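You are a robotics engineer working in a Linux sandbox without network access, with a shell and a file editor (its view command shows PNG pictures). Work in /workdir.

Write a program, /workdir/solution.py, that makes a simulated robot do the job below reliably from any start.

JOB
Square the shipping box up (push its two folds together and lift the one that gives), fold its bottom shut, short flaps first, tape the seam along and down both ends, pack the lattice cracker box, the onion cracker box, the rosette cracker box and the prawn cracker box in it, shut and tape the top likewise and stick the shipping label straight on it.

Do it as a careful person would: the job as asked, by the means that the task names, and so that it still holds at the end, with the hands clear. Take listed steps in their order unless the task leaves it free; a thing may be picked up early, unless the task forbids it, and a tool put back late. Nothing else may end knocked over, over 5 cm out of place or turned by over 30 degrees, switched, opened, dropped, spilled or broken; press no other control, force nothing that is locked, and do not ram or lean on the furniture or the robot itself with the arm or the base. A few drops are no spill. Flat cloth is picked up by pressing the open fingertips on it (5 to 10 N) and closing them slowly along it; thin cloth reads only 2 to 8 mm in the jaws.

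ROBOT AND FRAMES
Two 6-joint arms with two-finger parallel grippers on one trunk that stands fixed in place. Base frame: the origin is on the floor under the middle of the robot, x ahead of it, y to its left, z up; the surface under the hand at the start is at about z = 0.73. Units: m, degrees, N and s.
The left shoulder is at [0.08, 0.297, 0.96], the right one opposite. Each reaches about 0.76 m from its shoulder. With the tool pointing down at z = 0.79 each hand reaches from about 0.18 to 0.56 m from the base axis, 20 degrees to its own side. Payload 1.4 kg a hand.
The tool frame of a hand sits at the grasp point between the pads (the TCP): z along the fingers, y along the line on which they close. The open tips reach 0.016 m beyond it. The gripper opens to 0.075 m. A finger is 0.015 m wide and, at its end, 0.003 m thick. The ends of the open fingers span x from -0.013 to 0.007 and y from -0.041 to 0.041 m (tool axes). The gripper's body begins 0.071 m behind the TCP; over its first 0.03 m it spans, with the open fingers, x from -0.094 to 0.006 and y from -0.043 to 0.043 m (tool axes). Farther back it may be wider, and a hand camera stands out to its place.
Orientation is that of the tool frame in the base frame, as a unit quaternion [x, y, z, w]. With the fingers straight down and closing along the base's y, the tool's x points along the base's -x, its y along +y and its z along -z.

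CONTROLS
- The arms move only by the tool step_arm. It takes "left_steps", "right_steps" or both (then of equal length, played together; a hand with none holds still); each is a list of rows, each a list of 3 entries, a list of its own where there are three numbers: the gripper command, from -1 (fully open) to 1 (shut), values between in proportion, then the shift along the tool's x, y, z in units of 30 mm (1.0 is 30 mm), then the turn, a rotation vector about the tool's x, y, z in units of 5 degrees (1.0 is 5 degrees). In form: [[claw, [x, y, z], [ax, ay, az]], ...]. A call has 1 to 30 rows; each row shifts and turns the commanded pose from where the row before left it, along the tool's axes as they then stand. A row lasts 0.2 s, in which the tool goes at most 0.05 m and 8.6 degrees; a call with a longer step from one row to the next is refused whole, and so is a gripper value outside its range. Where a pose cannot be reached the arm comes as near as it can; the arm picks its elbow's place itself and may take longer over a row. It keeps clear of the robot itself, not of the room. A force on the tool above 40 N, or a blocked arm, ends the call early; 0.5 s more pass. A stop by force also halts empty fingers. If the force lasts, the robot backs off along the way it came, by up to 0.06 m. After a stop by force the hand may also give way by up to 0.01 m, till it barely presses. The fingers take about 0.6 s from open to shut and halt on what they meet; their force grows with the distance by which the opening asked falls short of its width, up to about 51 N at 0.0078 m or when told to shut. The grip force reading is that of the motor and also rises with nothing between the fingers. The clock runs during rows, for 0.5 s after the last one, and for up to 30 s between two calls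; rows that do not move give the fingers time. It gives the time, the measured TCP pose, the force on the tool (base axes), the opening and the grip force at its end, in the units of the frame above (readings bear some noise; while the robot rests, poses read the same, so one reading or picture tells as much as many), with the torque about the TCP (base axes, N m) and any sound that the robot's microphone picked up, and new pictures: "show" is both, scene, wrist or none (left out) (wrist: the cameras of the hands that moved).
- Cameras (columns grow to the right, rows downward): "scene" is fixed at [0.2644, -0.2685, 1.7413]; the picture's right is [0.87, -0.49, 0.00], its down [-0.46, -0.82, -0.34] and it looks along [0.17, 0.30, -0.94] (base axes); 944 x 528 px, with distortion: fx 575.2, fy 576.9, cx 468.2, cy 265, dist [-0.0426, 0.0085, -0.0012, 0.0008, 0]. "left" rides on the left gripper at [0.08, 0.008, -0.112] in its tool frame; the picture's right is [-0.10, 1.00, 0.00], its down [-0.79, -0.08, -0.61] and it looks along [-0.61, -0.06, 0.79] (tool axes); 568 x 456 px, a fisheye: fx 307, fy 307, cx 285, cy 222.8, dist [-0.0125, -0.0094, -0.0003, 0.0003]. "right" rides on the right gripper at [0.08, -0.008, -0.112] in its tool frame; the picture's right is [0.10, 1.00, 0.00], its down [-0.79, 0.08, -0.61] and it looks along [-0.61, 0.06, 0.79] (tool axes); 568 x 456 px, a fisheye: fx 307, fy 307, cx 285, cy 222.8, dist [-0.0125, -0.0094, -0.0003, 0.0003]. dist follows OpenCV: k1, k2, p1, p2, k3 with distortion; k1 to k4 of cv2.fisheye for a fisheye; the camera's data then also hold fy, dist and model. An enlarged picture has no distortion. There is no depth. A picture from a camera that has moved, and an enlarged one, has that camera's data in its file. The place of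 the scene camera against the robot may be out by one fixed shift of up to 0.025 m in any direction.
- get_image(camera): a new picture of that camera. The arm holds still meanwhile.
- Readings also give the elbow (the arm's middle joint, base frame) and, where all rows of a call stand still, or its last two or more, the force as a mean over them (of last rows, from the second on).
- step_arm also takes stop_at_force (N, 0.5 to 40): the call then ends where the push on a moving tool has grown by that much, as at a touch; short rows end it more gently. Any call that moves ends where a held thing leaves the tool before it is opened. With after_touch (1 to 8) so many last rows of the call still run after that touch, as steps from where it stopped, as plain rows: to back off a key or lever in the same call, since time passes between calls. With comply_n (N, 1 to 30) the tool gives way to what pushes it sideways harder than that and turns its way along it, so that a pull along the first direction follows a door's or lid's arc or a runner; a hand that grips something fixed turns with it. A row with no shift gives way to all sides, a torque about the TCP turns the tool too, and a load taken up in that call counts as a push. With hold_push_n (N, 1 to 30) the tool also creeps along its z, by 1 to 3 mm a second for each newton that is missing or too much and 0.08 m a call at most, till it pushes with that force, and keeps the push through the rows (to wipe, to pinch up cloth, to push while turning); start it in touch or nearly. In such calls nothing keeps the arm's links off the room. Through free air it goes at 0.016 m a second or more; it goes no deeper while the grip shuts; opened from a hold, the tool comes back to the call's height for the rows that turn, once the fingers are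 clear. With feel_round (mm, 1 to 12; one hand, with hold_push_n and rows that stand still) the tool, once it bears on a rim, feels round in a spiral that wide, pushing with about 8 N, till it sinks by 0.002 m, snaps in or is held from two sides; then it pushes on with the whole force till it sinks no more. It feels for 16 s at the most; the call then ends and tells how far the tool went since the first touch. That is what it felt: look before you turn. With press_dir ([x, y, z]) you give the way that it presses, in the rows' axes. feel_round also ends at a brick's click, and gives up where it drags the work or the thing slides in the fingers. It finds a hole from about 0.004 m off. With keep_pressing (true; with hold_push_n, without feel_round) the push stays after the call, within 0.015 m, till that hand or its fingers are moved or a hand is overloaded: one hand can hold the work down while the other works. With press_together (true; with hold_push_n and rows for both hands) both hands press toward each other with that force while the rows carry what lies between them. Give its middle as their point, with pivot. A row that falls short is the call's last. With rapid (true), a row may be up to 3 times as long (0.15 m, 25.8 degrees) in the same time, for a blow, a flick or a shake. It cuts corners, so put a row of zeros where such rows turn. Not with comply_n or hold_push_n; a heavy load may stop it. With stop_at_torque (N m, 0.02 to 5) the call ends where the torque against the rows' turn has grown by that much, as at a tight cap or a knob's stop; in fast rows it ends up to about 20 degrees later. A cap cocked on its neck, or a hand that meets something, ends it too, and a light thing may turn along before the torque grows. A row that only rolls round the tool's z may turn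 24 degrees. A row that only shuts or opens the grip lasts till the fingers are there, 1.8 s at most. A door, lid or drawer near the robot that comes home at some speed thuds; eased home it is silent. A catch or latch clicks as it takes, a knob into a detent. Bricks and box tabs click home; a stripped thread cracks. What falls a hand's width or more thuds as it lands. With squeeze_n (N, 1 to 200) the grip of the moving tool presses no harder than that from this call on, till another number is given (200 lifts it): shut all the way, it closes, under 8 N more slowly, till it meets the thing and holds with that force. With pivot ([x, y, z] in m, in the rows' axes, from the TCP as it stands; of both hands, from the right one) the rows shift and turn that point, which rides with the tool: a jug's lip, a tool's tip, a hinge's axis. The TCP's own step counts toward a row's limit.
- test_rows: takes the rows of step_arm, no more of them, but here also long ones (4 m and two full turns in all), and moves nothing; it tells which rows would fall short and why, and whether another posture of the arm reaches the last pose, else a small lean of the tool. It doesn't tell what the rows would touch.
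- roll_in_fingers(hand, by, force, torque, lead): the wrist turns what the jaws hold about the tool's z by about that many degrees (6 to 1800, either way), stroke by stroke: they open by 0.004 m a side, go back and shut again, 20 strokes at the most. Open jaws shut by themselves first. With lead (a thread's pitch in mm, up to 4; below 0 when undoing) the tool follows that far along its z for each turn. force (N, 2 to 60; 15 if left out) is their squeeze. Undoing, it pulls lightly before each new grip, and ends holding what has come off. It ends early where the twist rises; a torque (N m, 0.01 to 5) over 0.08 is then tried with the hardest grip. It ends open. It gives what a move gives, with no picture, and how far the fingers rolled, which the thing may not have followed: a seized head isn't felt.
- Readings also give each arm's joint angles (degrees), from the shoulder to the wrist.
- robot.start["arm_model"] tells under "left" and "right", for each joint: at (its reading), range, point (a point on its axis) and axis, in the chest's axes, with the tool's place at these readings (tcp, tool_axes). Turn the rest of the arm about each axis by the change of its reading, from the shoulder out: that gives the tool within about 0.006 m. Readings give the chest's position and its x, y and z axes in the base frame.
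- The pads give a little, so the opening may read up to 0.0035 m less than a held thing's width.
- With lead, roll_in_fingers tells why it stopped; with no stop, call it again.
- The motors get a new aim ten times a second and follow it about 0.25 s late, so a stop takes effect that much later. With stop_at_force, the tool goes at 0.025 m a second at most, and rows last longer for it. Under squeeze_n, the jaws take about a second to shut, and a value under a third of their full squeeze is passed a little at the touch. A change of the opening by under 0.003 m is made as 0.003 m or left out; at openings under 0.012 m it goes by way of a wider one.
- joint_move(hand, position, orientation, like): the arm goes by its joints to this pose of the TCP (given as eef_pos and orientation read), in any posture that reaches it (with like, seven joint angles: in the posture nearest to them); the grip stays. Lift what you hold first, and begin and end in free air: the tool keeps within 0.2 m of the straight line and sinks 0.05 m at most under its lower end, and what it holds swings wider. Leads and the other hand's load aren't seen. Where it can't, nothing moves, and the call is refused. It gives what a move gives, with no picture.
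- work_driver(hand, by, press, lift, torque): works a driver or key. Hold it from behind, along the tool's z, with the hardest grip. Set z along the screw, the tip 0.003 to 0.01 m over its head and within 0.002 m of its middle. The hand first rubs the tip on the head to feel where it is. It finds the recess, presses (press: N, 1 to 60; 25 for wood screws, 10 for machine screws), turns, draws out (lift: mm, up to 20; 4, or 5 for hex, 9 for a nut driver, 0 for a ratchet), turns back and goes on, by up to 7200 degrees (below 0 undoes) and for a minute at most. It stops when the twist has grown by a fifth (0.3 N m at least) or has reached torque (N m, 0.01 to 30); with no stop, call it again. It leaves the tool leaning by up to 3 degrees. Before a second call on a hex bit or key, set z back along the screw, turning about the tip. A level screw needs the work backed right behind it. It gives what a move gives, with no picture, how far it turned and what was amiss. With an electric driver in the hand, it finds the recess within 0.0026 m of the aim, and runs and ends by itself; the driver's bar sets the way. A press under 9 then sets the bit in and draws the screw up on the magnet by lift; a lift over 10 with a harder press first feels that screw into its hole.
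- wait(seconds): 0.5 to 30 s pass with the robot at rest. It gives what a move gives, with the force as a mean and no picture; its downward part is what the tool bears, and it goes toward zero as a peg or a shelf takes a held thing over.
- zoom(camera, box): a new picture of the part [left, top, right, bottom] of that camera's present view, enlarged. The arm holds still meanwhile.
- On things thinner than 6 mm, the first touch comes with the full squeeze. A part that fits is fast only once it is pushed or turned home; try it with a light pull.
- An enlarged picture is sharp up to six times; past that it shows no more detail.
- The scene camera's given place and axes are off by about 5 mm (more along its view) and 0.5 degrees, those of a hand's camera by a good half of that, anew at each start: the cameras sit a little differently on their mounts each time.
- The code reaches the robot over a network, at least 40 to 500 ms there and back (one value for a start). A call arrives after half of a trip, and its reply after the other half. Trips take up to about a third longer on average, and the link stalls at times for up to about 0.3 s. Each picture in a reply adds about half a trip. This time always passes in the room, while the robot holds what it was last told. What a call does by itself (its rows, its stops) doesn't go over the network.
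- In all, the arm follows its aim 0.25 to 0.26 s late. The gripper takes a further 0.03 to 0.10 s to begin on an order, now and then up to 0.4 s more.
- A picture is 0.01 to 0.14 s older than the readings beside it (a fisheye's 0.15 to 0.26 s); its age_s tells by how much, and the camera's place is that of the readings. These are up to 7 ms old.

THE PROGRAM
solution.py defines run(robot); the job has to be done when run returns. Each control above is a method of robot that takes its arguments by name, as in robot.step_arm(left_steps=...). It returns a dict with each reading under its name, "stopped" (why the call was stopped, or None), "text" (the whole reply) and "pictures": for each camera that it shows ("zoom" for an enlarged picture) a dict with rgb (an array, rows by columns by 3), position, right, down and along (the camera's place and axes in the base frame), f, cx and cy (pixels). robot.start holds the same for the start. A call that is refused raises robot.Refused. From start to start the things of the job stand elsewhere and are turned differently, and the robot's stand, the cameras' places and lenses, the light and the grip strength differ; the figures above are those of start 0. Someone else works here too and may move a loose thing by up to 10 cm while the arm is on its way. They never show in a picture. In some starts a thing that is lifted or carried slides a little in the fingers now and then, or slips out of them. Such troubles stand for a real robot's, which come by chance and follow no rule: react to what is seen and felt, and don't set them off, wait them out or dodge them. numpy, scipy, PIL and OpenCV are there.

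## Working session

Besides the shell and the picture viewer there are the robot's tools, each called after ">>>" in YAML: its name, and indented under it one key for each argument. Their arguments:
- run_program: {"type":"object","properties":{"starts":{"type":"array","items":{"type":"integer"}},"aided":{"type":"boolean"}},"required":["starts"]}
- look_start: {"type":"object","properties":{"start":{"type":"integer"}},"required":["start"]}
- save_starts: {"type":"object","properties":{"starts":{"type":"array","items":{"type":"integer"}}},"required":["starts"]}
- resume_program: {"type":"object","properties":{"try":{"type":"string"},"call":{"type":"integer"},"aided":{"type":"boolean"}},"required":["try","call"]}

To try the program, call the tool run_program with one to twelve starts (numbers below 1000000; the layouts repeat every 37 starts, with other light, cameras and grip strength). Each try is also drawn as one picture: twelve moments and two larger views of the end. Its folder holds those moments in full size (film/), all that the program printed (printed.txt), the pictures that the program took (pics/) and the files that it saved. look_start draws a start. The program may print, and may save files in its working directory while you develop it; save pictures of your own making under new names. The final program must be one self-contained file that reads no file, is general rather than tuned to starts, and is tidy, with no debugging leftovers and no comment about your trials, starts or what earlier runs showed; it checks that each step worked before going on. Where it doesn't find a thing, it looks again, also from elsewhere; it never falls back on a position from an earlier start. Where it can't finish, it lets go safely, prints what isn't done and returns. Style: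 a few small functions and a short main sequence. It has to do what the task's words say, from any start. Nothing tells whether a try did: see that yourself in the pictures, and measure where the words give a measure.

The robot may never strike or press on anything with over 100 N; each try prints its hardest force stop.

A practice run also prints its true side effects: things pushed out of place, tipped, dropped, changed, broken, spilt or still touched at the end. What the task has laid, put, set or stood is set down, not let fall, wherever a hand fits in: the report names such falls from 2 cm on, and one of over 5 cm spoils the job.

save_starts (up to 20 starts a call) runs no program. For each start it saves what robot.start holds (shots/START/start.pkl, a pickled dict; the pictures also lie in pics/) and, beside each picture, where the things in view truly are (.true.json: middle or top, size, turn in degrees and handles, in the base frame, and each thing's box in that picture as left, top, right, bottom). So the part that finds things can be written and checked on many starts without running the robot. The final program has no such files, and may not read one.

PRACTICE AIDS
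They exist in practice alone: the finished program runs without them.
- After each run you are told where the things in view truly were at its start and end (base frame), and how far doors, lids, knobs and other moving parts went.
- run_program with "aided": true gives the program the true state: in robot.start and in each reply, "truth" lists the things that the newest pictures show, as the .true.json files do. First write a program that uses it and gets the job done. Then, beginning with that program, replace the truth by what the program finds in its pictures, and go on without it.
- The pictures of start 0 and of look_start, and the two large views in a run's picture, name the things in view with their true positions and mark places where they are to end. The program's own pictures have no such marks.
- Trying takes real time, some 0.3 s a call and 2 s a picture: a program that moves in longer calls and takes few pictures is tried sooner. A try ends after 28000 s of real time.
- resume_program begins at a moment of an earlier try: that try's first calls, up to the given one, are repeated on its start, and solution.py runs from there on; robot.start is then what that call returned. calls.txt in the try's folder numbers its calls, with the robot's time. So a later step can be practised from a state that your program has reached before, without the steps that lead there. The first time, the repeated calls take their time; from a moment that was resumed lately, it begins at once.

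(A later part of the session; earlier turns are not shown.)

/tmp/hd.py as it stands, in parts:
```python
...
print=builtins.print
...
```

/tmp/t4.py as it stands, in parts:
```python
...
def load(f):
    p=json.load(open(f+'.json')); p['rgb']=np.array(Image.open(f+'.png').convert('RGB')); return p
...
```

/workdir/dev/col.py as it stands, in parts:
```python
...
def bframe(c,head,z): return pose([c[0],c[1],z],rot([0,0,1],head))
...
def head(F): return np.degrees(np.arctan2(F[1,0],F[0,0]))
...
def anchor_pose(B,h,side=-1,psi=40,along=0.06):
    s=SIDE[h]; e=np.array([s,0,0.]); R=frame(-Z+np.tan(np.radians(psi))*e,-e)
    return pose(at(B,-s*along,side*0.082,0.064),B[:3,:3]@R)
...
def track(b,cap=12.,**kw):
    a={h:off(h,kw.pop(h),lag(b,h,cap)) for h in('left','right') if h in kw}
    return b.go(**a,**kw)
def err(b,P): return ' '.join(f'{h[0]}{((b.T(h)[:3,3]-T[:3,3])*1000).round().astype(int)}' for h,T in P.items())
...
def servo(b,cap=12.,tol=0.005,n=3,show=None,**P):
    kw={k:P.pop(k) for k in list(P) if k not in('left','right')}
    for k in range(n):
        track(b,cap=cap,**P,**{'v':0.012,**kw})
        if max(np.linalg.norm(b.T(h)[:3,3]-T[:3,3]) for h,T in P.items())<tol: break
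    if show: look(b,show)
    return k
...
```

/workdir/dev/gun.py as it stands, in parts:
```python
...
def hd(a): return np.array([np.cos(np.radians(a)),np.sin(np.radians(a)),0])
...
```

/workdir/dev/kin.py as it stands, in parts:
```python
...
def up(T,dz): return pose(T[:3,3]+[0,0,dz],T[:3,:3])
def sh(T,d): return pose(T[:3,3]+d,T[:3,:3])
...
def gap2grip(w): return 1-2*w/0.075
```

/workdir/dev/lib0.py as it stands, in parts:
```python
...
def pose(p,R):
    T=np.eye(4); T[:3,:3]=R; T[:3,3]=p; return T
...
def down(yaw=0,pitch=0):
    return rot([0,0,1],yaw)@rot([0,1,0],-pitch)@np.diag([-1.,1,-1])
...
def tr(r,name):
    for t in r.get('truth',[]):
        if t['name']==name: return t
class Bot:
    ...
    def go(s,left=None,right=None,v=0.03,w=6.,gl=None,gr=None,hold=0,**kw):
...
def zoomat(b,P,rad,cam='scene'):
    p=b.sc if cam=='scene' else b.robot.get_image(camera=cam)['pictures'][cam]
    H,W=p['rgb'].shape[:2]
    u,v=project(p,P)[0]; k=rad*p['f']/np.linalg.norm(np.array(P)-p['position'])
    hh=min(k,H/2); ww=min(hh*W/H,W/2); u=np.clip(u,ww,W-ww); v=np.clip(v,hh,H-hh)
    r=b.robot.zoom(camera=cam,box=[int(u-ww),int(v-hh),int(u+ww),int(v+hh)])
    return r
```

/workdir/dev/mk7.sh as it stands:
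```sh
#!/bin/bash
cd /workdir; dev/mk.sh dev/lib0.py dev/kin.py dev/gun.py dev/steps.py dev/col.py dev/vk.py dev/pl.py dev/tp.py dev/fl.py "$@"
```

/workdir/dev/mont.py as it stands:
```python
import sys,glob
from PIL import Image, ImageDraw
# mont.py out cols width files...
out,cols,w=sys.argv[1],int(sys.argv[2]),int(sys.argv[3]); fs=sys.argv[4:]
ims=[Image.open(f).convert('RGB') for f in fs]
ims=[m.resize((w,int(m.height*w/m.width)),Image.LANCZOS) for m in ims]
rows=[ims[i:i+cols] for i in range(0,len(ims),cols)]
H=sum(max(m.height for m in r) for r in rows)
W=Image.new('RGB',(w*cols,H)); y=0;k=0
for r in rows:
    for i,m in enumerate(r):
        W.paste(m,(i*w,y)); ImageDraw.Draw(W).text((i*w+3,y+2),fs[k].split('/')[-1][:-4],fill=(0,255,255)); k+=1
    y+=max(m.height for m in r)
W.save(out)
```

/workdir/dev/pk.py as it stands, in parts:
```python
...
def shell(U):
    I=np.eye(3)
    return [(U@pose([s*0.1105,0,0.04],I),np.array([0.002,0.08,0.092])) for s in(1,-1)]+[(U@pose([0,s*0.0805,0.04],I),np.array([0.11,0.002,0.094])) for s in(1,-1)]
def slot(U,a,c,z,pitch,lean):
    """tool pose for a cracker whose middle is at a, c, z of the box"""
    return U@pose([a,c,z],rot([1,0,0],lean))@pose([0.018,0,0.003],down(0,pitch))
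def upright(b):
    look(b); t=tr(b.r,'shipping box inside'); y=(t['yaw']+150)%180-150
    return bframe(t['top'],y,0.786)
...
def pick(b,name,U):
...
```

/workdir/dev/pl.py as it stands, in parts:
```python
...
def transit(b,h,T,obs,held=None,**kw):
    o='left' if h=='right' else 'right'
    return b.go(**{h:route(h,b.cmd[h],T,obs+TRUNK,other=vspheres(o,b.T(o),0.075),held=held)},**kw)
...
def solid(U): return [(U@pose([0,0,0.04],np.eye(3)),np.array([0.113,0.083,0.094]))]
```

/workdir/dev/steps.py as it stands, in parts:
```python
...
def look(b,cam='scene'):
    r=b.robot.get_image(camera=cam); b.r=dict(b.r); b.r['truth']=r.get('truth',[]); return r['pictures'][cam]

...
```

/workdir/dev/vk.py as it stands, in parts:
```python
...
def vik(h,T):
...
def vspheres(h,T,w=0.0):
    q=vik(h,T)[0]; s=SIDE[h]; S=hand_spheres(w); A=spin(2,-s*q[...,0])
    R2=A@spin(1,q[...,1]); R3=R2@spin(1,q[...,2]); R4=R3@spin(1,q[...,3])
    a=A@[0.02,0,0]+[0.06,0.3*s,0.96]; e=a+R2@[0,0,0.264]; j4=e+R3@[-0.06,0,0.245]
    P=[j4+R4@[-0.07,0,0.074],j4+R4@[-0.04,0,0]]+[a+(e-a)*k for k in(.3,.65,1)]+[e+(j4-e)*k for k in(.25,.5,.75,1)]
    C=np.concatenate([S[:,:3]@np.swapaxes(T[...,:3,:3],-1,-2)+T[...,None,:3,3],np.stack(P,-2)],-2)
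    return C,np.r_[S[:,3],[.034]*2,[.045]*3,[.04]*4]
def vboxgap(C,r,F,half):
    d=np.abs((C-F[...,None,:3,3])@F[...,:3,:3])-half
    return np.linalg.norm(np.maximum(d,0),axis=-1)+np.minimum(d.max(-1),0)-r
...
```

```bash
cd /workdir; cat dev/vk.py dev/pl.py dev/tp.py dev/fl.py dev/pk.py dev/e33.py dev/e34.py dev/e35.py; cat dev/mk.sh dev/last.sh
```

```text
def spin(axis,deg):
    """Rotation matrices about coordinate axis 0, 1 or 2; deg may be an array."""
    t=np.radians(deg); R=np.zeros(np.shape(t)+(3,3)); i,j=(axis+1)%3,(axis+2)%3
    R[...,axis,axis]=1; R[...,i,i]=R[...,j,j]=np.cos(t); R[...,j,i]=np.sin(t); R[...,i,j]=-np.sin(t)
    return R
def vik(h,T):
    s=SIDE[h]; R=T[...,:3,:3]; W=T[...,:3,3]-R@[0.044,0,0.1665]-[0.06,0.3*s,0.96]
    az=np.degrees(np.arctan2(W[...,1],W[...,0])); M=spin(2,-az)@R
    ph=np.degrees(np.arctan2(M[...,0,2],M[...,2,2])); ph=ph+360*(ph<-45)
    yaw=np.degrees(np.arcsin(np.clip(-M[...,1,2],-1,1))); N=spin(0,-yaw)@spin(1,-ph)@M
    roll=np.degrees(np.arctan2(N[...,1,0],N[...,0,0]))
    r=np.hypot(W[...,0],W[...,1])-0.02-0.074*np.sin(np.radians(ph)); z=W[...,2]-0.074*np.cos(np.radians(ph))
    a,b=0.264,np.hypot(0.06,0.245); c=(r*r+z*z-a*a-b*b)/(2*a*b); e=np.arccos(np.clip(c,-1,1))
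    q2=np.degrees(np.arctan2(r,z)-np.arctan2(b*np.sin(e),a+b*np.cos(e))); q3=np.degrees(e+np.arctan2(0.06,0.245))
    q=np.stack([-s*az,q2,q3,ph-q2-q3,90-s*yaw,-s*roll],-1)
    m=np.minimum(np.minimum(q-LIM[:,0],LIM[:,1]-q).min(-1),np.degrees(e)-15-100*np.maximum(c-1,0))
    return q,m
def vspheres(h,T,w=0.0):
    q=vik(h,T)[0]; s=SIDE[h]; S=hand_spheres(w); A=spin(2,-s*q[...,0])
    R2=A@spin(1,q[...,1]); R3=R2@spin(1,q[...,2]); R4=R3@spin(1,q[...,3])
    a=A@[0.02,0,0]+[0.06,0.3*s,0.96]; e=a+R2@[0,0,0.264]; j4=e+R3@[-0.06,0,0.245]
    P=[j4+R4@[-0.07,0,0.074],j4+R4@[-0.04,0,0]]+[a+(e-a)*k for k in(.3,.65,1)]+[e+(j4-e)*k for k in(.25,.5,.75,1)]
    C=np.concatenate([S[:,:3]@np.swapaxes(T[...,:3,:3],-1,-2)+T[...,None,:3,3],np.stack(P,-2)],-2)
    return C,np.r_[S[:,3],[.034]*2,[.045]*3,[.04]*4]
def vboxgap(C,r,F,half):
    d=np.abs((C-F[...,None,:3,3])@F[...,:3,:3])-half
    return np.linalg.norm(np.maximum(d,0),axis=-1)+np.minimum(d.max(-1),0)-r
def vlinks(h,q):
    """Joint origins and axes, and the tool pose, for arrays of joint angles."""
    s=SIDE[h]; R=np.eye(3); p=np.array([0.06,0.3*s,0.96]); O=[]; A=[]
    for i,(axis,sign,zero,step) in enumerate(((2,-s,0,(0.02,0,0)),(1,1,0,(0,0,0.264)),(1,1,0,(-0.06,0,0.245)),(1,1,0,(0,0,0.074)),(0,-s,90,(0,0,0)),(2,-s,0,(0.044,0,0.1665)))):
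        R=R@spin(axis,sign*(q[...,i]-zero)); O.append(p+0*R[...,0]); A.append(sign*R[...,axis]); p=p+R@step
    return np.stack(O,-2),np.stack(A,-2),R,p
def qmargin(q): return np.minimum(np.minimum(q-LIM[:,0],LIM[:,1]-q).min(-1),q[...,2]-28.8)
def vmargin(h,T,F):
    q,m=vik(h,T); O,A,R,p=vlinks(h,q); tau=(A*np.cross(p[...,None,:]-O,np.asarray(F)[...,None,:])).sum(-1)
    return np.minimum(m,qmargin(q+np.degrees(tau/KP)))
def vfk(h,q):
    R,p=vlinks(h,q)[2:]; T=np.zeros(q.shape[:-1]+(4,4)); T[...,:3,:3]=R; T[...,:3,3]=p; T[...,3,3]=1; return T
TRUNK=[(pose([0.0,0,0.89],np.eye(3)),np.array([0.13,0.2,0.03]))]
def clearance(h,T,obs,w=0.075,other=None,held=None):
    """Least distance of the arm (and of the spheres it holds) from the table, the obstacles and the other arm."""
    C,r=vspheres(h,T,w)
    if held is not None:
        C=np.concatenate([C,held[:,:3]@np.swapaxes(T[...,:3,:3],-1,-2)+T[...,None,:3,3]],-2); r=np.r_[r,held[:,3]]
    g=C[...,2]-r-0.73
    for F,half in obs: g=np.minimum(g,vboxgap(C,r,F,half))
    if other is not None: g=np.minimum(g,(np.linalg.norm(C[...,None,:]-other[0],axis=-1)-other[1]).min(-1)-r-0.02)
    return g.min(-1)
RNG=np.random.default_rng(0)
def route(h,A,B,obs,w=0.075,other=None,held=None,want=0.035):
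    qa,qb=vik(h,A)[0],vik(h,B)[0]; s=np.linspace(0,1,13)[1:,None]
    ends=clearance(h,np.array([A,B]),obs,w,other,held)
    def score(V):
        N=np.concatenate([np.broadcast_to(qa,V[:,:1].shape),V,np.broadcast_to(qb,V[:,:1].shape)],1)
        Q=(N[:,:-1,None]*(1-s)+N[:,1:,None]*s).reshape(len(V),-1,6); T=vfk(h,Q); P=T[...,:3,3]
        need=np.minimum(want,np.minimum(ends[0]-0.003+0.3*np.linalg.norm(P-A[:3,3],axis=-1),ends[1]-0.003+0.3*np.linalg.norm(P-B[:3,3],axis=-1)))
        lack=np.maximum(need-clearance(h,T,obs,w,other,held),0).max(1)
        return lack*100+np.linalg.norm(np.diff(P,axis=1),axis=-1).sum(1)+np.abs(np.diff(N,axis=1)).max(-1).sum(1)/400,lack,T
    V=np.array([[qa+(qb-qa)/3,qa+(qb-qa)*2/3]]); cost,lack,T=score(V)
    for sd in(30,30,15,15,8) if lack[0]>0 else ():
        V=np.clip(V[[cost.argmin()]]+RNG.normal(size=(80,2,6))*sd*[0.6,0.7,0.7,1,1,1]*(np.arange(80)>0)[:,None,None],LIM[:,0]+[6,6,34,6,8,6],LIM[:,1]-[6,6,6,6,8,6]); cost,lack,T=score(V)
    i=cost.argmin()
    if lack[i]>0.003: print('route lacks',h,lack[i].round(3),ends.round(3))
    return list(T[i,2::3])
def transit(b,h,T,obs,held=None,**kw):
    o='left' if h=='right' else 'right'
    return b.go(**{h:route(h,b.cmd[h],T,obs+TRUNK,other=vspheres(o,b.T(o),0.075),held=held)},**kw)
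def clutter(r,skip=()):
    o=[]
    for t in r.get('truth',[]):
        if ('cracker' in t['name'] or 'feeder' in t['name']) and t['name'] not in skip: o.append((bframe(t['centre'],t['yaw'],t['centre'][2]),np.array(t['size'])/2))
    return o
def solid(U): return [(U@pose([0,0,0.04],np.eye(3)),np.array([0.113,0.083,0.094]))]
def pin_pose(B,al=-0.05,z=0.0): return hold_pose(B,z,al,45)
def press_roof(b,B):
    L=Hyb('left',(0.007,0,0.016)); jgo(b,left=pin_pose(B,z=0.09),gl=-1); servo(b,left=pin_pose(B,z=0.075),n=2)
    L.d=b.cmd['left'][:3,3]-pin_pose(B,z=0.075)[:3,3]; L.d[2]=0
    for z,f,w in((0.04,5,0.075),(0.015,8,0.075),(0.008,9,0.04)):
        b.go(left=L.cmd(pin_pose(B,z=z),-f*Z),gl=gap2grip(w),v=0.012); L.update(b,0.5); rep4(b,f'roof {L.e}',['left'])
    return L
def turn_box(b,B,L,to,zc=-0.06):
    Bs=[lerp(B,to,s) for s in np.linspace(0,1,4)]
    R=lambda B,o=0: tip(at(B,0.085,-0.083-o,zc),B[:3,:3]@down(85,52),(-0.003,0,0.016))
    jgo(b,right=up(R(B,0.05),0.04),gr=1); servo(b,right=R(B,0.02),n=1); 
    for Bk in Bs[1:]:
        b.go(left=L.cmd(pin_pose(Bk,z=0.008),-8*Z),right=push('right',R(Bk),3*Bk[:3,1]),v=0.012,show='scene'); L.update(b,0.3); rep4(b,'turn '+err(b,dict(right=R(Bk))))
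    b.go(right=[R(Bk,0.04),up(R(Bk,0.06),0.1)])
    return Bs[-1]
def tape(b,B,H):
    B=up(B,0.009); a=B[:3,0]; Hi=np.linalg.inv(H); R=Hyb('right',at(Hi,*ROLLER),(5.0,at(Hi,*COM)))
    def mv(x,z,be,fa=0,fz=0,c=0,gain=0.4,**k):
        b.go(right=R.cmd(gunat(at(B,x,c,z),-a,be)@H,fa*a+fz*Z),v=0.015,**k); R.update(b,gain); p=(roller(b,H)-B[:3,3])@B[:3,:3]
        s=boxstate(b.r); print(f'{x:.3f},{z:.3f},{be} {(p*1000).round()} {b.r.get("heard","")}',s[4:s.find('tilt')]); return p
    def free(x,z,be,c=0):
        for k in range(4):
            p=mv(x,z,be,c=c,gain=0.7)
            if np.linalg.norm(p-[x,c,z])<0.004: break
    jgo(b,right=guncmd(gunat(at(B,0.1,-0.05,0.05),-a,-15),H),w=4)
    free(0.085,0.025,-15,-0.055); z0=mv(0.085,0.008,-15,fz=-4,c=-0.055)[2]-0.012; B=up(B,z0); R.d[2]=0
    mv(0.1,0.03,-15,c=-0.04); mv(0.15,0.02,-15); free(0.14,-0.058,-15)
    for z in(-0.058,-0.03,-0.01): w=mv(0.122,z,-15,fa=-4.5)[0]
    R.d-=(R.d@a)*a; mv(w+0.016,-0.01,-15); mv(w+0.016,0.024,-15); free(w-0.018,0.02,-15)
    mv(w-0.018,0.012,-15,fz=-6)
    for x,be in((0.07,-10),(0.04,-5),(0.015,0)): mv(x,0.012,be,fz=-7)
    T=b.T('left'); b.go(left=[T,up(T,0.03),sh(T,0.06*Z-0.06*a+0.1*B[:3,1])],v=0.015,show='scene')
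    K=lambda z: tip(at(B,-0.02,0.058,z),B[:3,:3]@down(-55,72),(0.007,0,0.016))
    jgo(b,left=sh(K(0.04),0.05*B[:3,1]-0.04*a),gl=1)
    for x,be in((-0.015,15),(-0.045,32),(-0.075,48)): mv(x,0.012,be,fz=-7)
    L=Hyb('left',(0.007,0,0.016)); servo(b,left=K(0.025),n=2); L.d=b.cmd['left'][:3,3]-K(0.025)[:3,3]; L.d[2]=0
    b.go(left=L.cmd(K(0.005),-12*Z),v=0.012,show='scene'); print(L.update(b))
    z1=mv(-0.09,0.012,50,fz=-5)[2]
    for x in np.arange(-0.1,-0.16,-0.01):
        p=mv(x,0.012,50,fz=-4,gain=0.2)
        if p[2]<z1-0.008: break
    B=up(B,z1-0.012); R.d[2]=0; x=p[0]; free(x-0.008,-0.014,50)
    for z in(-0.014,-0.038,-0.06): x=mv(x+0.004,z,50,fa=4.5)[0]-0.004
    look(b)
    for be in(40,32,25):
        mv(x+0.004,-0.06,be,fa=4)
        if 'snap' in b.r.get('heard',''): break
    R.d-=(R.d@a)*a; mv(x-0.035,-0.05,35); mv(x-0.04,0.05,35)
    T=b.T('left'); b.go(left=[T,up(T,0.03),sh(T,0.05*Z+0.04*B[:3,1]-0.04*a)],v=0.015)
def clamp_pose(h,lam,psi):
    e=np.array([0,-SIDE[h],0]); d=rot([0,1,0],psi)@[0,0,-1.]; l=np.radians(lam)
    return tip(-0.082*e,frame(np.sin(l)*e+np.cos(l)*d,np.sin(l)*d-np.cos(l)*e),(-0.013,0,0.016))
PAR=[(l,p) for l in(50,56,62) for p in range(0,360,10)]
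CL={h:np.array([clamp_pose(h,*p) for p in PAR]) for h in SIDE}
def clamp_search(h,Ms):
    Ms=np.array(Ms); T=Ms[:,None]@CL[h][None]; m=vmargin(h,T,-8*SIDE[h]*Ms[:,None,:3,1]); C,r=vspheres(h,T,0.0)
    m=np.minimum(m,((C[...,2]-r).min(-1)-0.77)*1000).min(0); i=m.argmax(); print(h,round(m[i]),PAR[i]); return T[:,i]
def tumble(b,M0,M1,F=8,roll=25):
    A=M0@pose([-0.072,0,-0.01],np.eye(3)); E=M1@pose([-0.01,0,0.072],rot([0,1,0],roll))
    K=lambda s,z: pose(np.r_[lerp(A,E,s)[:2,3],z],lerp(A,E,s)[:3,:3])
    Ms=[A,K(0.2,0.9),K(0.5,0.95),K(1,0.965),E]; W={h:clamp_search(h,Ms) for h in SIDE}
    P=lambda k,o=0: {h:sh(W[h][k],o*SIDE[h]*Ms[k][:3,1]) for h in SIDE}
    jgo(b,**P(0,0.04),gl=1,gr=1); servo(b,**P(0,0.015),n=2)
    d={h:b.cmd[h][:3,3]-P(0,0.015)[h][:3,3] for h in SIDE}
    def mv(ks,f,dz=0):
        b.go(**{h:[push(h,sh(W[h][k],d[h]+dz*Z),-f*SIDE[h]*Ms[k][:3,1]) for k in ks] for h in SIDE},v=0.015,w=5,show='scene'); k=ks[-1]; n=Ms[k][:3,1]
        for h in SIDE:
            e=W[h][k][:3,3]-b.T(h)[:3,3]; d[h]+=0.6*(e-(e@n)*n)
        s=boxstate(b.r); t=tr(b.r,'shipping box front bottom flap') or tr(b.r,'shipping box back bottom flap'); print(err(b,P(k)),s[:s.find('wall')],b.r.get('heard',''),t and t['axis'])
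    for k in range(4): mv([k],F)
    mv([4],F,-0.012); mv([4],0); b.go(**P(4,0.04),v=0.015,show='scene'); print(boxstate(b.r))
def stand_by_flap(b,h,U1,U2):
    G=anchor_pose(up(np.eye(4),0.05),h,along=0.06); T=U1@G; A=sh(T,-0.06*T[:3,2])
    transit(b,h,A,solid(U1)+clutter(b.r),**{'g'+h[0]:-0.5}); servo(b,**{h:T},n=2); b.go(**{'g'+h[0]:1},hold=4,show='scene'); print('w',b.r[h+'_grip_width'],boxstate(b.r))
    Us=[up(U1,.035)]+[up(lerp(U1,U2,s),0.03+0.035*np.sin(np.pi*s)) for s in(.25,.5,.75,1)]+[up(U2,-0.003)]
    for U in Us:
        b.go(**{h:pushes(h,U@G,[(1.2*Z,U[:3,3])])},v=0.015,w=5,show='scene'); print(err(b,{h:U@G}),boxstate(b.r),b.r.get('heard',''))
import itertools
def shell(U):
    I=np.eye(3)
    return [(U@pose([s*0.1105,0,0.04],I),np.array([0.002,0.08,0.092])) for s in(1,-1)]+[(U@pose([0,s*0.0805,0.04],I),np.array([0.11,0.002,0.094])) for s in(1,-1)]
def slot(U,a,c,z,pitch,lean):
    """tool pose for a cracker whose middle is at a, c, z of the box"""
    return U@pose([a,c,z],rot([1,0,0],lean))@pose([0.018,0,0.003],down(0,pitch))
def upright(b):
    look(b); t=tr(b.r,'shipping box inside'); y=(t['yaw']+150)%180-150
    return bframe(t['top'],y,0.786)
GP=list(itertools.product((0,180),(42,36,48),(0,-12,12),(0,-10,10)))
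def pick(b,name,U):
    look(b); t=tr(b.r,name); K=bframe(t['centre'],t['yaw'],0.749); obs=clutter(b.r,[name])+solid(U); h='left'
    T=K@np.array([pose(rot(Z,f)@[0.018,0,0.005],rot(Z,f+y)@rot([1,0,0],r)@down(0,p)) for f,p,r,y in GP]); pen=np.array([(abs(p-42)/8+abs(r)/4+abs(y)/3) for f,p,r,y in GP])
    C,r=vspheres(h,T,0.075); g=np.min([vboxgap(C,r,*x).min(-1) for x in obs],0)*1000
    i=(np.minimum(np.minimum(vik(h,T)[1],15),g)-pen).argmax(); T=T[i]; print(name,GP[i],g[i].round(),vik(h,T)[1].round())
    transit(b,h,up(T,0.06),obs+clutter(b.r),gl=-1); servo(b,left=up(T,0.05),n=2,show='left'); servo(b,left=T,n=2,tol=0.004)
    b.go(gl=1,hold=4,squeeze_n=15); print('w',b.r['left_grip_width'],err(b,dict(left=T)),tr(b.r,name))
    b.go(left=up(T,0.07),v=0.02,show='wrist')
    return clutter(b.r,[name])
def place(b,U,c,z,obs,name):
    S=lambda z,c=c*0.8,ln=np.sign(c)*8: slot(U,0.052,c,z,47,ln)
    transit(b,'left',S(0.175),obs+solid(U),held=np.array([[0.015,0,-0.01,0.05]])); servo(b,left=S(0.17),n=2,show='left'); look(b)
    for k in np.arange(0.13,z+0.02,-0.04): servo(b,left=S(k),n=1); print('  ',round(k,3),err(b,dict(left=S(k))),b.r['left_contact_force'])
    servo(b,left=S(z+0.012,c),n=2); track(b,left=S(z-0.003,c,np.sign(c)*5),v=0.01,show='both'); print('  down',err(b,dict(left=S(z,c))),b.r['left_contact_force'],b.r['left_grip_width'])
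    b.go(gl=gap2grip(0.064),hold=3); servo(b,left=S(z+0.05,c*0.9),n=1); track(b,left=S(0.1)); track(b,left=S(0.17),show='scene')
    t=tr(b.r,name); V=upright(b); print('  box',V[:3,3],head(V),t and (((t['centre']-V[:3,3])@V[:3,:3]).round(3),t['yaw'],t['tilt']),b.r.get('heard',''))
    return V
def run(robot):
    global PAR,CL
    b=Bot(robot,'062_start25'); jgo(b,left=pose([0.3,0.2,1.0],down(-20,40)),right=pose([0.3,-0.42,0.98],down(20,30)))
    PAR=[(l,p) for l in(64,) for p in range(0,360,10)]; CL={h:np.array([clamp_pose(h,*p) for p in PAR]) for h in SIDE}
    M0=bframe((0.505,-0.149),-36,0.861); M1=bframe((0.49,-0.08),-20,0.842); F=12
    A=M0@pose([-0.065,0,-0.012],np.eye(3)); E=M1@pose([-0.01,0,0.065],rot([0,1,0],20))
    K=lambda s,z: pose(np.r_[lerp(A,E,s)[:2,3],z],lerp(A,E,s)[:3,:3])
    Ms=[A,K(0.05,0.87),K(0.15,0.89),K(0.3,0.91),K(0.5,0.93),K(0.75,0.95),K(1,0.96),K(1,0.93),E]; W={h:clamp_search(h,Ms) for h in SIDE}
    P=lambda k,o=0: {h:sh(W[h][k],o*SIDE[h]*Ms[k][:3,1]) for h in SIDE}
    jgo(b,**P(0,0.04),gl=1,gr=1); servo(b,**P(0,0.015),n=2)
    d={h:b.cmd[h][:3,3]-P(0,0.015)[h][:3,3] for h in SIDE}
    def mv(k,f,dz=0):
        b.go(**{h:push(h,sh(W[h][k],d[h]+dz*Z),-f*SIDE[h]*Ms[k][:3,1]) for h in SIDE},v=0.015,w=5,show='scene'); n=Ms[k][:3,1]
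        for h in SIDE:
            e=W[h][k][:3,3]-b.T(h)[:3,3]; d[h]+=0.6*(e-(e@n)*n)
        s=boxstate(b.r); t=tr(b.r,'shipping box front bottom flap') or tr(b.r,'shipping box back bottom flap')
        print(k,[((b.T(h)[:3,3]-W[h][k][:3,3])@Ms[k][:3,:3]*1000).round() for h in SIDE],[np.degrees(Rot.from_matrix(W[h][k][:3,:3].T@b.T(h)[:3,:3]).as_rotvec()).round() for h in SIDE],s[:s.find('wall')],b.r.get('heard',''),t and t['axis'])
        if k in(0,2): zoomat(b,Ms[k][:3,3],0.15)
        return b.T('left')[:3,3]@n-b.T('right')[:3,3]@n
    mv(0,3); w=mv(0,F)
    for k in range(1,9):
        if mv(k,F)<w-0.03: return
    mv(8,F,-0.012); mv(8,0); b.go(**P(8,0.04),v=0.015,show='scene'); print(boxstate(b.r))
def run(robot):
    b=Bot(robot,'068_start25'); U=bframe((0.487,-0.077),-27,0.844)@pose([0,0,0],rot([0,1,0],-90))
    transit(b,'left',pose([0.3,0.25,1.0],down(-20,40)),solid(U)+clutter(b.r))
    stand_by_flap(b,'right',U,bframe((0.47,-0.05),-80,0.786))
def run(robot):
    b=Bot(robot,'070_start25'); b.go(right=up(b.cmd['right'],-0.01)); b.go(gr=-0.6,hold=3); T=b.T('right'); b.go(right=sh(T,-0.06*T[:3,2]))
    U=upright(b); print(U[:3,3],head(U)); transit(b,'right',pose([0.3,-0.4,0.98],down(20,30)),solid(U))
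    for n,c,z in(('lattice',0.04,-0.025),('prawn',-0.036,-0.025),('rosette',0.038,0.013),('onion',-0.036,0.013)):
        n+=' cracker box'; obs=pick(b,n,U); U=place(b,U,c,z,obs,n)
    transit(b,'left',pose([0.3,0.25,1.0],down(-20,40)),solid(U),show='scene')
#!/bin/bash
# usage: mk.sh lib exp
cd /workdir; cat "$@" > solution.py; python3 -c "import ast;ast.parse(open('solution.py').read())"
#!/bin/bash
# last.sh [n pics] [cols] [width] [pattern]: log + montage of the latest run
cd /workdir; d=$(ls -d runs/* | tail -1); echo $d; cut -c1-${W:-200} $d/log.txt | tail -${L:-70}; grep -i -A6 "traceback" $d/printed.txt | head -20
python3 dev/mont.py pics/a.png ${2:-3} ${3:-520} $(ls $d/pics/*${4:-}.png | tail -${1:-3})
```

```bash
cd /workdir
ls runs/071_start25/pics; cat runs/071_start25/log.txt | cut -c1-200; python3 dev/mont.py pics/a.png 3 520 $(ls runs/071_start25/pics/*left*.png | head -6)
```

```text
290_scene.json
290_scene.png
291_scene.json
291_scene.png
295_scene.json
295_scene.png
297_scene.json
297_scene.png
301_left.json
301_left.png
304_left.json
304_left.png
308_left.json
308_left.png
309_scene.json
309_scene.png
316_left.json
316_left.png
316_scene.json
316_scene.png
320_scene.json
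320_scene.png
321_scene.json
321_scene.png
322_scene.json
322_scene.png
325_left.json
325_left.png
329_left.json
329_left.png
[ 0.474 -0.047  0.786] -79.0
lattice cracker box (0, 42, 0, 0) 30.0 51.0
w 0.0543 l[-2  0  0] {'name': 'lattice cracker box', 'centre': [0.437, 0.198, 0.749], 'size': [0.085, 0.054, 0.038], 'yaw': -60.0, 'tilt': 0, 'foot_top_z': [0.73, 0.768]}
   0.13 l[  0   1 -17] [2.4, -2.1, -0.9]
   0.09 l[ 2 -1  5] [2.3, -2.0, -0.4]
   0.05 l[ 2 -2 17] [1.3, -0.6, -0.1]
   0.01 l[-3  0  1] [-0.5, 0.3, -0.1]
  down l[ 6 -4  8] [-4.1, 2.7, 0.5] 0.0541
  box [ 0.493 -0.052  0.786] -79.0 (array([ 0.045,  0.029, -0.029]), -81.0, 0) 
prawn cracker box (0, 42, 0, 0) 25.0 44.0
w 0.0545 l[ 2  0 -2] {'name': 'prawn cracker box', 'centre': [0.546, 0.274, 0.749], 'size': [0.085, 0.054, 0.038], 'yaw': -75.0, 'tilt': 0, 'foot_top_z': [0.73, 0.768]}
  clamp left [ 38.  50.  28.  73.  78. -50.] 0
  clamp left [ 38.  53.  26.  73.  74. -47.] -3
  clamp left [ 38.  56.  22.  71.  71. -43.] -6
  clamp left [ 38.  58.  21.  68.  67. -38.] -8
  clamp left [ 38.  61.  25.  68.  64. -35.] -4
  clamp left [ 38.  63.  19.  66.  60. -31.] -9
```

View /workdir/pics/a.png

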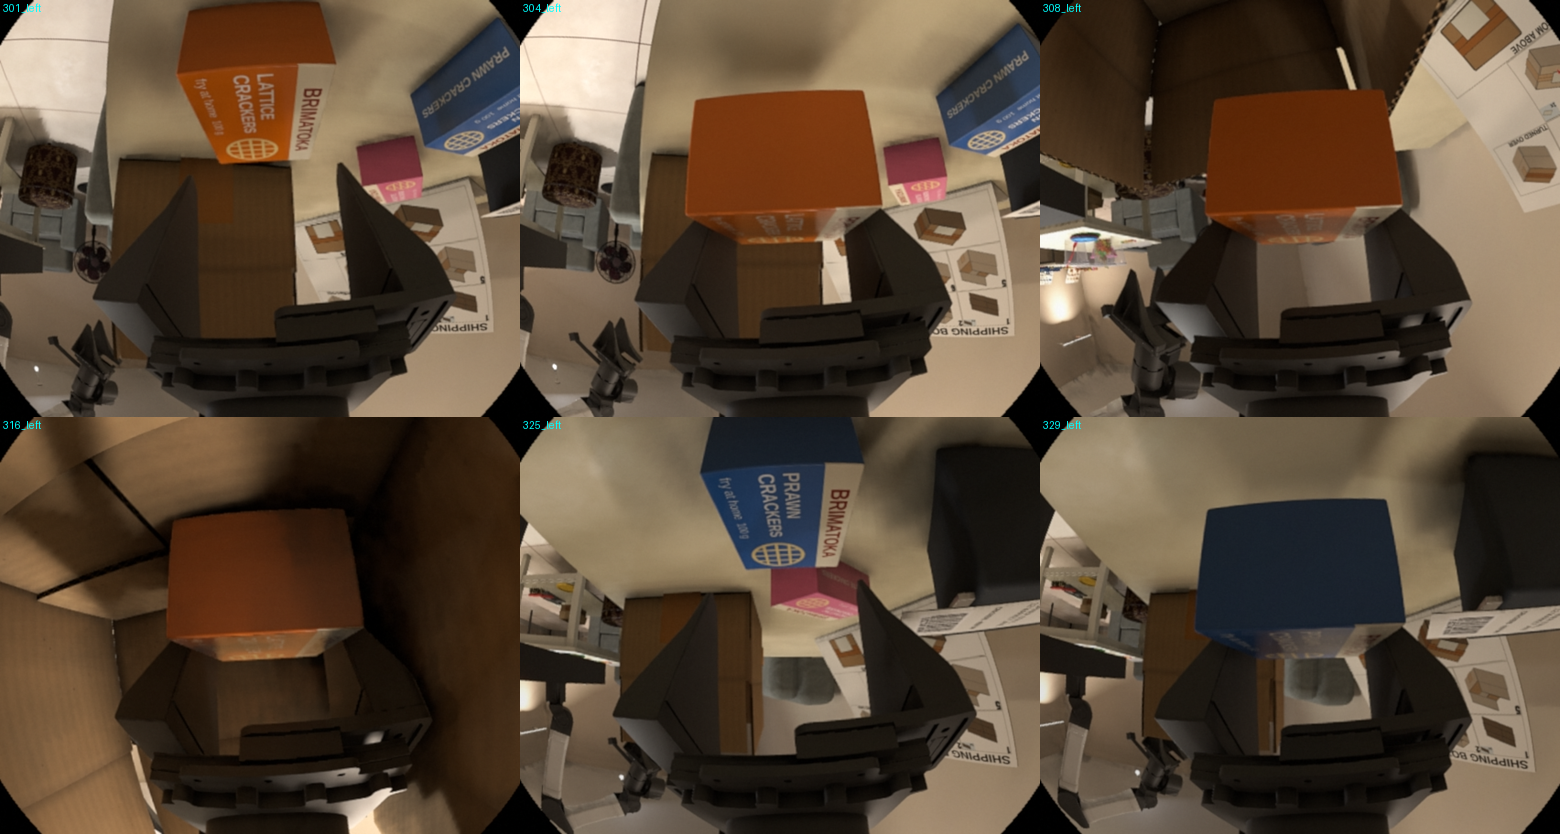

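```bash
cd /workdir; cat /tmp/hd.py | head -30; cat /tmp/t14.py; cat > /tmp/t15.py <<'E'
exec(open('/tmp/hd.py').read()); exec(open('/workdir/dev/pk.py').read())
for spot in((0.44,0,-80),(0.45,-0.02,-75),(0.45,0.02,-80),(0.46,0.0,-70)):
  U=bframe(spot[:2],spot[2],0.786)
  for p in(36,40,44):
    o=[]
    for a,c,z,ln in((0.035,0,0.175,0),(0.065,0,0.125,0),(0.06,0.05,0.05,10),(0.06,-0.05,0.05,-10),(0.06,0.05,-0.025,10),(0.06,-0.05,-0.025,-10)):
        T=slot(U,a,c,z,p,ln); C,r=vspheres('left',T,0.054); g=[round(1000*vboxgap(C,r,*x).min()) for x in shell(U)]
        o.append(f"{vik('left',T)[1]:.0f}{g}")
    print(spot,p,*o,round(float(vik('right',U@anchor_pose(up(np.eye(4),0.05),'right',along=0.06))[1])))
E
python3 /tmp/t15.py
```

```text
import os,sys; os.chdir('/tmp')
exec(''.join(open('/workdir/dev/'+f).read()+'\n' for f in('lib0.py','kin.py','gun.py','steps.py','col.py','vk.py','pl.py')))
print=builtins.print
def mg(h,T): return round(ik(h,T)[1])
import glob,itertools
def truth(s):
    o={}
    for f in sorted(glob.glob(f'/workdir/shots/{s}/pics/000_*.true.json')):
        for t in json.load(open(f))['things']: o[t['name']]=t
    return list(o.values())
exec(open('/tmp/hd.py').read()); exec(open('/workdir/dev/pk.py').read())
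for c0,h0 in(((0.476,-0.045),-79),((0.44,0.0),-80),((0.47,-0.045),-60),((0.47,-0.045),-45),((0.44,-0.1),-80)):
  U=bframe(c0,h0,0.786)
  for p in(35,40,45,50):
    o=f'{c0} {h0} p{p}'
    for c in(0.035,-0.035):
        T=np.array([slot(U,0.05,c,z,p,np.sign(c)*8) for z in(-0.025,0.0,0.04,0.08,0.12,0.16,0.18)]); C,r=vspheres('left',T,0.056)
        g=[vboxgap(C,r,*x) for x in shell(U)]; o+=f' | m{vik("left",T)[1].min():.0f} '+' '.join(f'{x.min()*1000:.0f}({x.min(0).argmin()})' for x in g)
    print(o)
print(np.c_[range(22),hand_spheres(.056)][[0,1,3,6,7,8,18,19,20,21]])
(0.44, 0, -80) 36 28[55, 72, 55, 55] 29[7, 46, 46, 45] 39[-2, 26, -6, 68] 47[-2, 26, 68, -6] 44[-2, 26, -6, 57] 51[-2, 26, 34, -6] 44
(0.44, 0, -80) 40 35[55, 62, 55, 55] 37[7, 38, 46, 45] 45[4, 24, -5, 68] 53[4, 24, 68, -5] 49[4, 24, -5, 51] 57[4, 24, 35, -5] 44
(0.44, 0, -80) 44 42[56, 52, 56, 56] 43[7, 31, 46, 45] 49[10, 21, -5, 69] 55[10, 21, 69, -5] 53[10, 21, -5, 45] 55[10, 21, 36, -5] 44
(0.45, -0.02, -75) 36 18[55, 72, 55, 55] 17[7, 46, 45, 46] 30[-2, 26, -6, 68] 38[-2, 26, 68, -6] 35[-2, 26, -6, 56] 43[-2, 26, 41, -6] 34
(0.45, -0.02, -75) 40 28[55, 62, 55, 55] 27[7, 38, 45, 46] 37[4, 24, -5, 68] 45[4, 24, 68, -5] 41[4, 24, -5, 52] 49[4, 24, 42, -5] 34
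(0.45, -0.02, -75) 44 36[56, 52, 56, 56] 35[7, 31, 45, 46] 43[10, 21, -5, 69] 51[10, 21, 69, -5] 46[10, 21, -5, 46] 55[10, 21, 43, -5] 34
(0.45, 0.02, -80) 36 29[55, 72, 55, 55] 31[7, 46, 46, 45] 40[-2, 26, -6, 68] 48[-2, 26, 68, -6] 45[-2, 26, -6, 56] 53[-2, 26, 31, -6] 44
(0.45, 0.02, -80) 40 36[55, 62, 55, 55] 38[7, 38, 46, 45] 46[4, 24, -5, 68] 54[4, 24, 68, -5] 50[4, 24, -5, 50] 56[4, 24, 32, -5] 44
(0.45, 0.02, -80) 44 42[56, 52, 56, 56] 44[7, 31, 46, 45] 50[10, 21, -5, 69] 54[10, 21, 69, -5] 54[10, 21, -5, 44] 54[10, 21, 33, -5] 44
(0.46, 0.0, -70) 36 22[55, 72, 55, 55] 20[7, 46, 45, 45] 33[-2, 26, -6, 68] 40[-2, 26, 68, -6] 38[-2, 26, -6, 58] 45[-2, 26, 44, -6] 27
(0.46, 0.0, -70) 40 31[55, 62, 55, 55] 30[7, 38, 45, 45] 39[4, 24, -5, 68] 47[4, 24, 68, -5] 43[4, 24, -5, 53] 51[4, 24, 45, -5] 27
(0.46, 0.0, -70) 44 39[56, 52, 56, 56] 38[7, 31, 46, 45] 45[10, 21, -5, 69] 53[10, 21, 69, -5] 49[10, 21, -5, 47] 57[10, 21, 46, -5] 27
```

```bash
cd /workdir; cat >> dev/pk.py <<'E'
def place(b,U,side,z0,obs,name):
    S=lambda a,c,z,ln=0: slot(U,a,side*c,z,43,side*ln)
    transit(b,'left',S(0.045,0,0.178),obs+solid(U),held=np.array([[0.015,0,-0.01,0.05]])); servo(b,left=S(0.045,0,0.175),n=2); look(b)
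    servo(b,left=S(0.045,0,0.135),n=2); servo(b,left=S(0.058,0,0.13),n=2,tol=0.003)
    track(b,left=S(0.058,0.02,z0+0.075,8),v=0.015); servo(b,left=S(0.058,0.046,z0+0.05,10),n=2); print('  side',err(b,dict(left=S(0.058,0.046,z0+0.05,10))),b.r['left_contact_force'])
    servo(b,left=S(0.058,0.044,z0+0.012,8),n=2); track(b,left=S(0.058,0.042,z0-0.003,6),v=0.01,show='both'); print('  down',err(b,dict(left=S(0.058,0.042,z0))),b.r['left_contact_force'],b.r['left_grip_width'])
    b.go(gl=gap2grip(0.063),hold=3); track(b,left=S(0.058,0.042,z0+0.04,8),v=0.015); track(b,left=S(0.055,0.02,0.09)); track(b,left=S(0.05,0.01,0.175),show='scene')
    t=tr(b.r,name); V=upright(b); print('  box',V[:3,3],head(V),t and (((t['centre']-V[:3,3])@V[:3,:3]).round(3),t['yaw'],t['tilt']),b.r.get('heard',''))
    return V
E
cat > dev/e35.py <<'E'
def run(robot):
    b=Bot(robot,'070_start25'); G=anchor_pose(up(np.eye(4),0.05),'right',along=0.06); U=bframe((0.44,0.0),-80,0.786)
    b.go(right=up(U@G,0.012),v=0.015); servo(b,right=U@G,n=2); b.go(gr=-0.6,hold=3); T=b.T('right'); b.go(right=sh(T,-0.06*T[:3,2]))
    U=upright(b); print(U[:3,3],head(U)); transit(b,'right',pose([0.3,-0.4,0.98],down(20,30)),solid(U))
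    for n,c,z in(('lattice',1,-0.027),('prawn',-1,-0.027),('rosette',1,0.011),('onion',-1,0.011)):
        n+=' cracker box'; obs=pick(b,n,U); U=place(b,U,c,z,obs,n)
    transit(b,'left',pose([0.3,0.25,1.0],down(-20,40)),solid(U),show='scene'); zoomat(b,U[:3,3],0.16)
E
dev/mk7.sh dev/pk.py dev/e35.py
```

```text
(no output)
```

>>> resume_program:
  try: "070_start25"
  call: 236
  aided: true

```text
start 25: the program ran to its end; ended at 665 s after 115 calls; force stops 0; side effects: rosette cracker box was let fall 3 cm into its place; picture: runs/072_start25/film.png
truly, at the start (base frame, m): shipping box middle [0.487, -0.078, 0.732], turned -96.0 degrees; lattice cracker box middle [0.438, 0.198, 0.749], turned -59.0 degrees; shipping box inside top [0.443, -0.074, 0.813], turned -96.0 degrees; onion cracker box middle [0.428, 0.38, 0.749], turned -116.0 degrees; rosette cracker box middle [0.608, 0.143, 0.749], turned 148.0 degrees; prawn cracker box middle [0.547, 0.274, 0.749], turned -74.0 degrees; shipping label middle [0.665, 0.283, 0.805], turned -54.0 degrees; shipping box left bottom flap middle [0.403, -0.04, 0.738], turned to 0.0 degrees (shut 90.0, open 0.0); shipping box front bottom flap middle [0.396, -0.069, 0.732], turned to 0.0 degrees (shut 90.0, open 0.0); shipping box back bottom flap middle [0.381, -0.229, 0.741], turned to 0.0 degrees (shut 90.0, open 0.0); shipping box left wall middle [0.49, -0.048, 0.738], turned to 2.0 degrees (shut 90.0, open 0.0); shipping box back wall middle [0.472, -0.238, 0.741], turned to 178.0 degrees (shut 90.0, open 0.0); label feeder middle [0.686, 0.298, 0.767], turned -54.0 degrees; shipping box left top flap middle [0.577, -0.057, 0.738], turned to 0.0 degrees (shut 90.0, open 0.0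); shipping box front top flap middle [0.578, -0.087, 0.732], turned to 0.0 degrees (shut 90.0, open 0.0); shipping box back top flap middle [0.562, -0.247, 0.741], turned to 0.0 degrees (shut 90.0, open 0.0)
truly, at the end (base frame, m): shipping box middle [0.373, -0.019, 0.782], turned 93.0 degrees; lattice cracker box middle [0.479, -0.071, 0.757], turned -87.0 degrees; shipping box inside top [0.455, -0.015, 0.738], turned 93.0 degrees; onion cracker box middle [0.425, -0.068, 0.794], turned 93.0 degrees; rosette cracker box middle [0.658, 0.113, 0.772], turned 46.0 degrees; prawn cracker box middle [0.424, -0.068, 0.756], turned -87.0 degrees; shipping label middle [0.665, 0.283, 0.805], turned -54.0 degrees; shipping box right top flap middle [0.448, 0.1, 0.87], turned to -0.4 degrees (shut 90.0, open 0.0); shipping box right wall middle [0.449, 0.1, 0.783], turned to 87.6 degrees (shut 90.0, open 0.0); red tape gun middle [0.491, -0.47, 0.759], turned 46.0 degrees; shipping box front top flap middle [0.372, -0.019, 0.874], turned to -1.5 degrees (shut 90.0, open 0.0); shipping box left top flap middle [0.46, -0.124, 0.87], turned to -1.4 degrees (shut 90.0, open 0.0); shipping box right bottom flap middle [0.453, 0.059, 0.737], turned to 91.2 degrees (shut 90.0, open 0.0); shipping box back top flap middle [0.537, -0.004, 0.875], turned to -1.3 degrees (shut 90.0, open 0.0); shipping box left wall middle [0.461, -0.123, 0.783], turned to 87.6 degrees (shut 90.0, open 0.0); shipping box front bottom flap middle [0.414, -0.017, 0.732], turned to 90.0 degrees (shut 90.0, open 0.0)
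truly, parts that move: shipping box left bottom flap turns from 90 (shut) to 0 (open) degrees: 0 at the start, 0 to 89.9 on the way, 89.7 at the end; shipping box front bottom flap turns from 90 (shut) to 0 (open) degrees: 0 at the start, 0 to 90.2 on the way, 90 at the end; shipping box back bottom flap turns from 90 (shut) to 0 (open) degrees: 0 at the start, 0 to 89.7 on the way, 89.7 at the end; shipping box left wall turns from 90 (shut) to 0 (open) degrees: 2 at the start, 2 to 87.6 on the way, 87.6 at the end; shipping box back wall turns from 90 (shut) to 0 (open) degrees: 178 at the start, 92.4 to 178 on the way, 92.4 at the end; shipping box left top flap turns from 90 (shut) to 0 (open) degrees: 0 at the start, -2.5 to 0 on the way, -1.4 at the end; shipping box front top flap turns from 90 (shut) to 0 (open) degrees: 0 at the start, -2.2 to 0 on the way, -1.5 at the end; shipping box back top flap turns from 90 (shut) to 0 (open) degrees: 0 at the start, -5.8 to 3.5 on the way, -1.3 at the end
```

```bash
cd /workdir; W=150 dev/last.sh 1 1 800
```

```text
runs/072_start25
[0.442 0.001 0.786] -80.0
lattice cracker box (0, 42, 0, 0) 29.0 51.0
w 0.0541 l[-1  0 -1] {'name': 'lattice cracker box', 'centre': [0.438, 0.198, 0.749], 'size': [0.085, 0.054, 0.038], 'yaw': -59.0, 'tilt': 0, 'foot_to
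  side l[2 0 0] [-1.7, -0.1, -1.1]
  down l[3 0 5] [-3.7, 3.0, 2.9] 0.054
  box [ 0.46  -0.001  0.786] -79.0 (array([ 0.05 ,  0.029, -0.029]), -79.0, 0) 
prawn cracker box (0, 42, 0, 0) 25.0 44.0
w 0.054 l[ 8  3 -3] {'name': 'prawn cracker box', 'centre': [0.552, 0.276, 0.749], 'size': [0.085, 0.054, 0.038], 'yaw': -72.0, 'tilt': 0, 'foot_top_z
  side l[-4  3 -9] [2.0, -1.2, -2.3]
  down l[ 1 -4  3] [-2.2, 1.6, 5.9] 0.0538
  box [ 0.446 -0.002  0.786] -80.0 (array([ 0.052, -0.031, -0.029]), -78.0, 0) 
rosette cracker box (180, 42, 0, 0) 35.0 45.0
w 0.054 l[ 0 -1  0] {'name': 'rosette cracker box', 'centre': [0.612, 0.148, 0.749], 'size': [0.085, 0.054, 0.038], 'yaw': 149.0, 'tilt': 0, 'foot_top
STOPPED stopped in row 7 (left hand): the held thing left the tool; the commanded pose is now the measured one
  side l[ 2 -7 13] [-4.3, 1.6, 6.6]
  down l[0 4 0] [-2.5, 2.8, 2.9] 0.0
  box [ 0.47  -0.016  0.786] -89.99999999999999 (array([-0.129,  0.188, -0.014]), 46.0, 90) 
onion cracker box (180, 42, 0, 0) 150.0 50.0
w 0.0541 l[ 0  2 -1] {'name': 'onion cracker box', 'centre': [0.429, 0.38, 0.749], 'size': [0.085, 0.054, 0.038], 'yaw': -116.0, 'tilt': 0, 'foot_top_
  side l[-2 -1 -4] [5.6, -2.7, -1.5]
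  down l[ 0 -4  9] [1.4, 0.8, 6.0] 0.054
  box [ 0.455 -0.015  0.786] -87.0 (array([ 0.051, -0.033,  0.008]), 93.0, 0) 
```

```bash
cd /workdir; grep -n "" runs/072_start25/calls.txt | sed -n '1,400p' | awk -F: '$1>285' | cut -c1-130 | sed -n '1,30p'; ls runs/072_start25/pics | grep png | tr '\n' ' '
```

```text
286:286 545.1 s step_arm
287:287 546.5 s step_arm
288:288 547.8 s step_arm
289:289 549.2 s step_arm
290:290 551.4 s step_arm
291:291 552.8 s step_arm
292:292 554.5 s step_arm
293:293 555.9 s step_arm
294:294 556.4 s get_image
295:295 556.9 s get_image
296:296 563.9 s step_arm
297:297 565.1 s step_arm
298:298 565.5 s get_image
299:299 567.5 s step_arm
300:300 568.5 s step_arm
301:301 571.8 s step_arm
302:302 573.6 s step_arm
303:303 578.1 s step_arm
304:304 583.5 s step_arm
305:305 584.5 s step_arm
306:306 584.9 s get_image
307:307 586.7 s step_arm
308:308 587.9 s step_arm
309:309 589.2 s step_arm
310:310 590.2 s step_arm
311:311 591.9 s step_arm
312:312 593.5 s step_arm
313:313 594.7 s step_arm
314:314 596.6 s step_arm
315:315 597.8 s step_arm
291_scene.png 292_scene.png 297_scene.png 299_scene.png 302_left.png 306_left.png 309_scene.png 318_left.png 318_scene.png 322_scene.png 323_scene.png 324_scene.png 328_left.png 332_left.png 336_scene.png 345_left.png 345_scene.png 349_scene.png 350_scene.png 351_scene.png 354_left.png 358_left.png 362_scene.png 372_left.png 372_scene.png 376_scene.png 377_scene.png 378_scene.png 382_left.png 386_left.png 390_scene.png 400_left.png 400_scene.png 404_scene.png 405_scene.png 406_scene.png 407_zoom.png 
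```

View /workdir/pics/a.png

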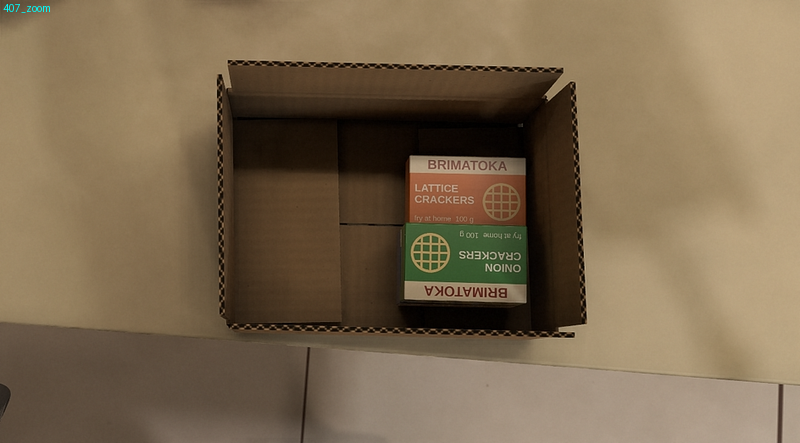

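```bash
cd /workdir; d=runs/072_start25/pics; python3 dev/mont.py pics/a.png 3 500 $d/354_left.png $d/358_left.png $d/362_scene.png; cat > /tmp/t16.py <<'E'
exec(open('/tmp/hd.py').read())
H=pickle.load(open('/workdir/runs/072_start25/cmds.pkl','rb'))
for t in sorted(H):
    if 605<t<628: T=H[t][0]['left']; print(t,T[:3,3].round(3),vik('left',T)[0].round(),H[t][1]['left'])
E
python3 /tmp/t16.py
```

```text
606.2 [ 0.465 -0.066  0.977] [ 36.  40.  58.  48.  61. -35.] -0.6800000000000002
616.9 [0.436 0.396 0.814] [ -4.  23. 122.  10. 125.  52.] -1
618.0 [0.44  0.399 0.803] [ -5.  25. 122.   8. 126.  52.] -1
620.3 [0.439 0.4   0.753] [ -5.  34. 124.  -3. 126.  52.] -1
621.3 [0.433 0.398 0.75 ] [ -4.  34. 125.  -3. 126.  52.] -1
624.6 [0.433 0.398 0.75 ] [ -4.  34. 125.  -3. 126.  52.] 1
626.2 [0.436 0.396 0.824] [ -4.  22. 122.  12. 125.  52.] 1
```

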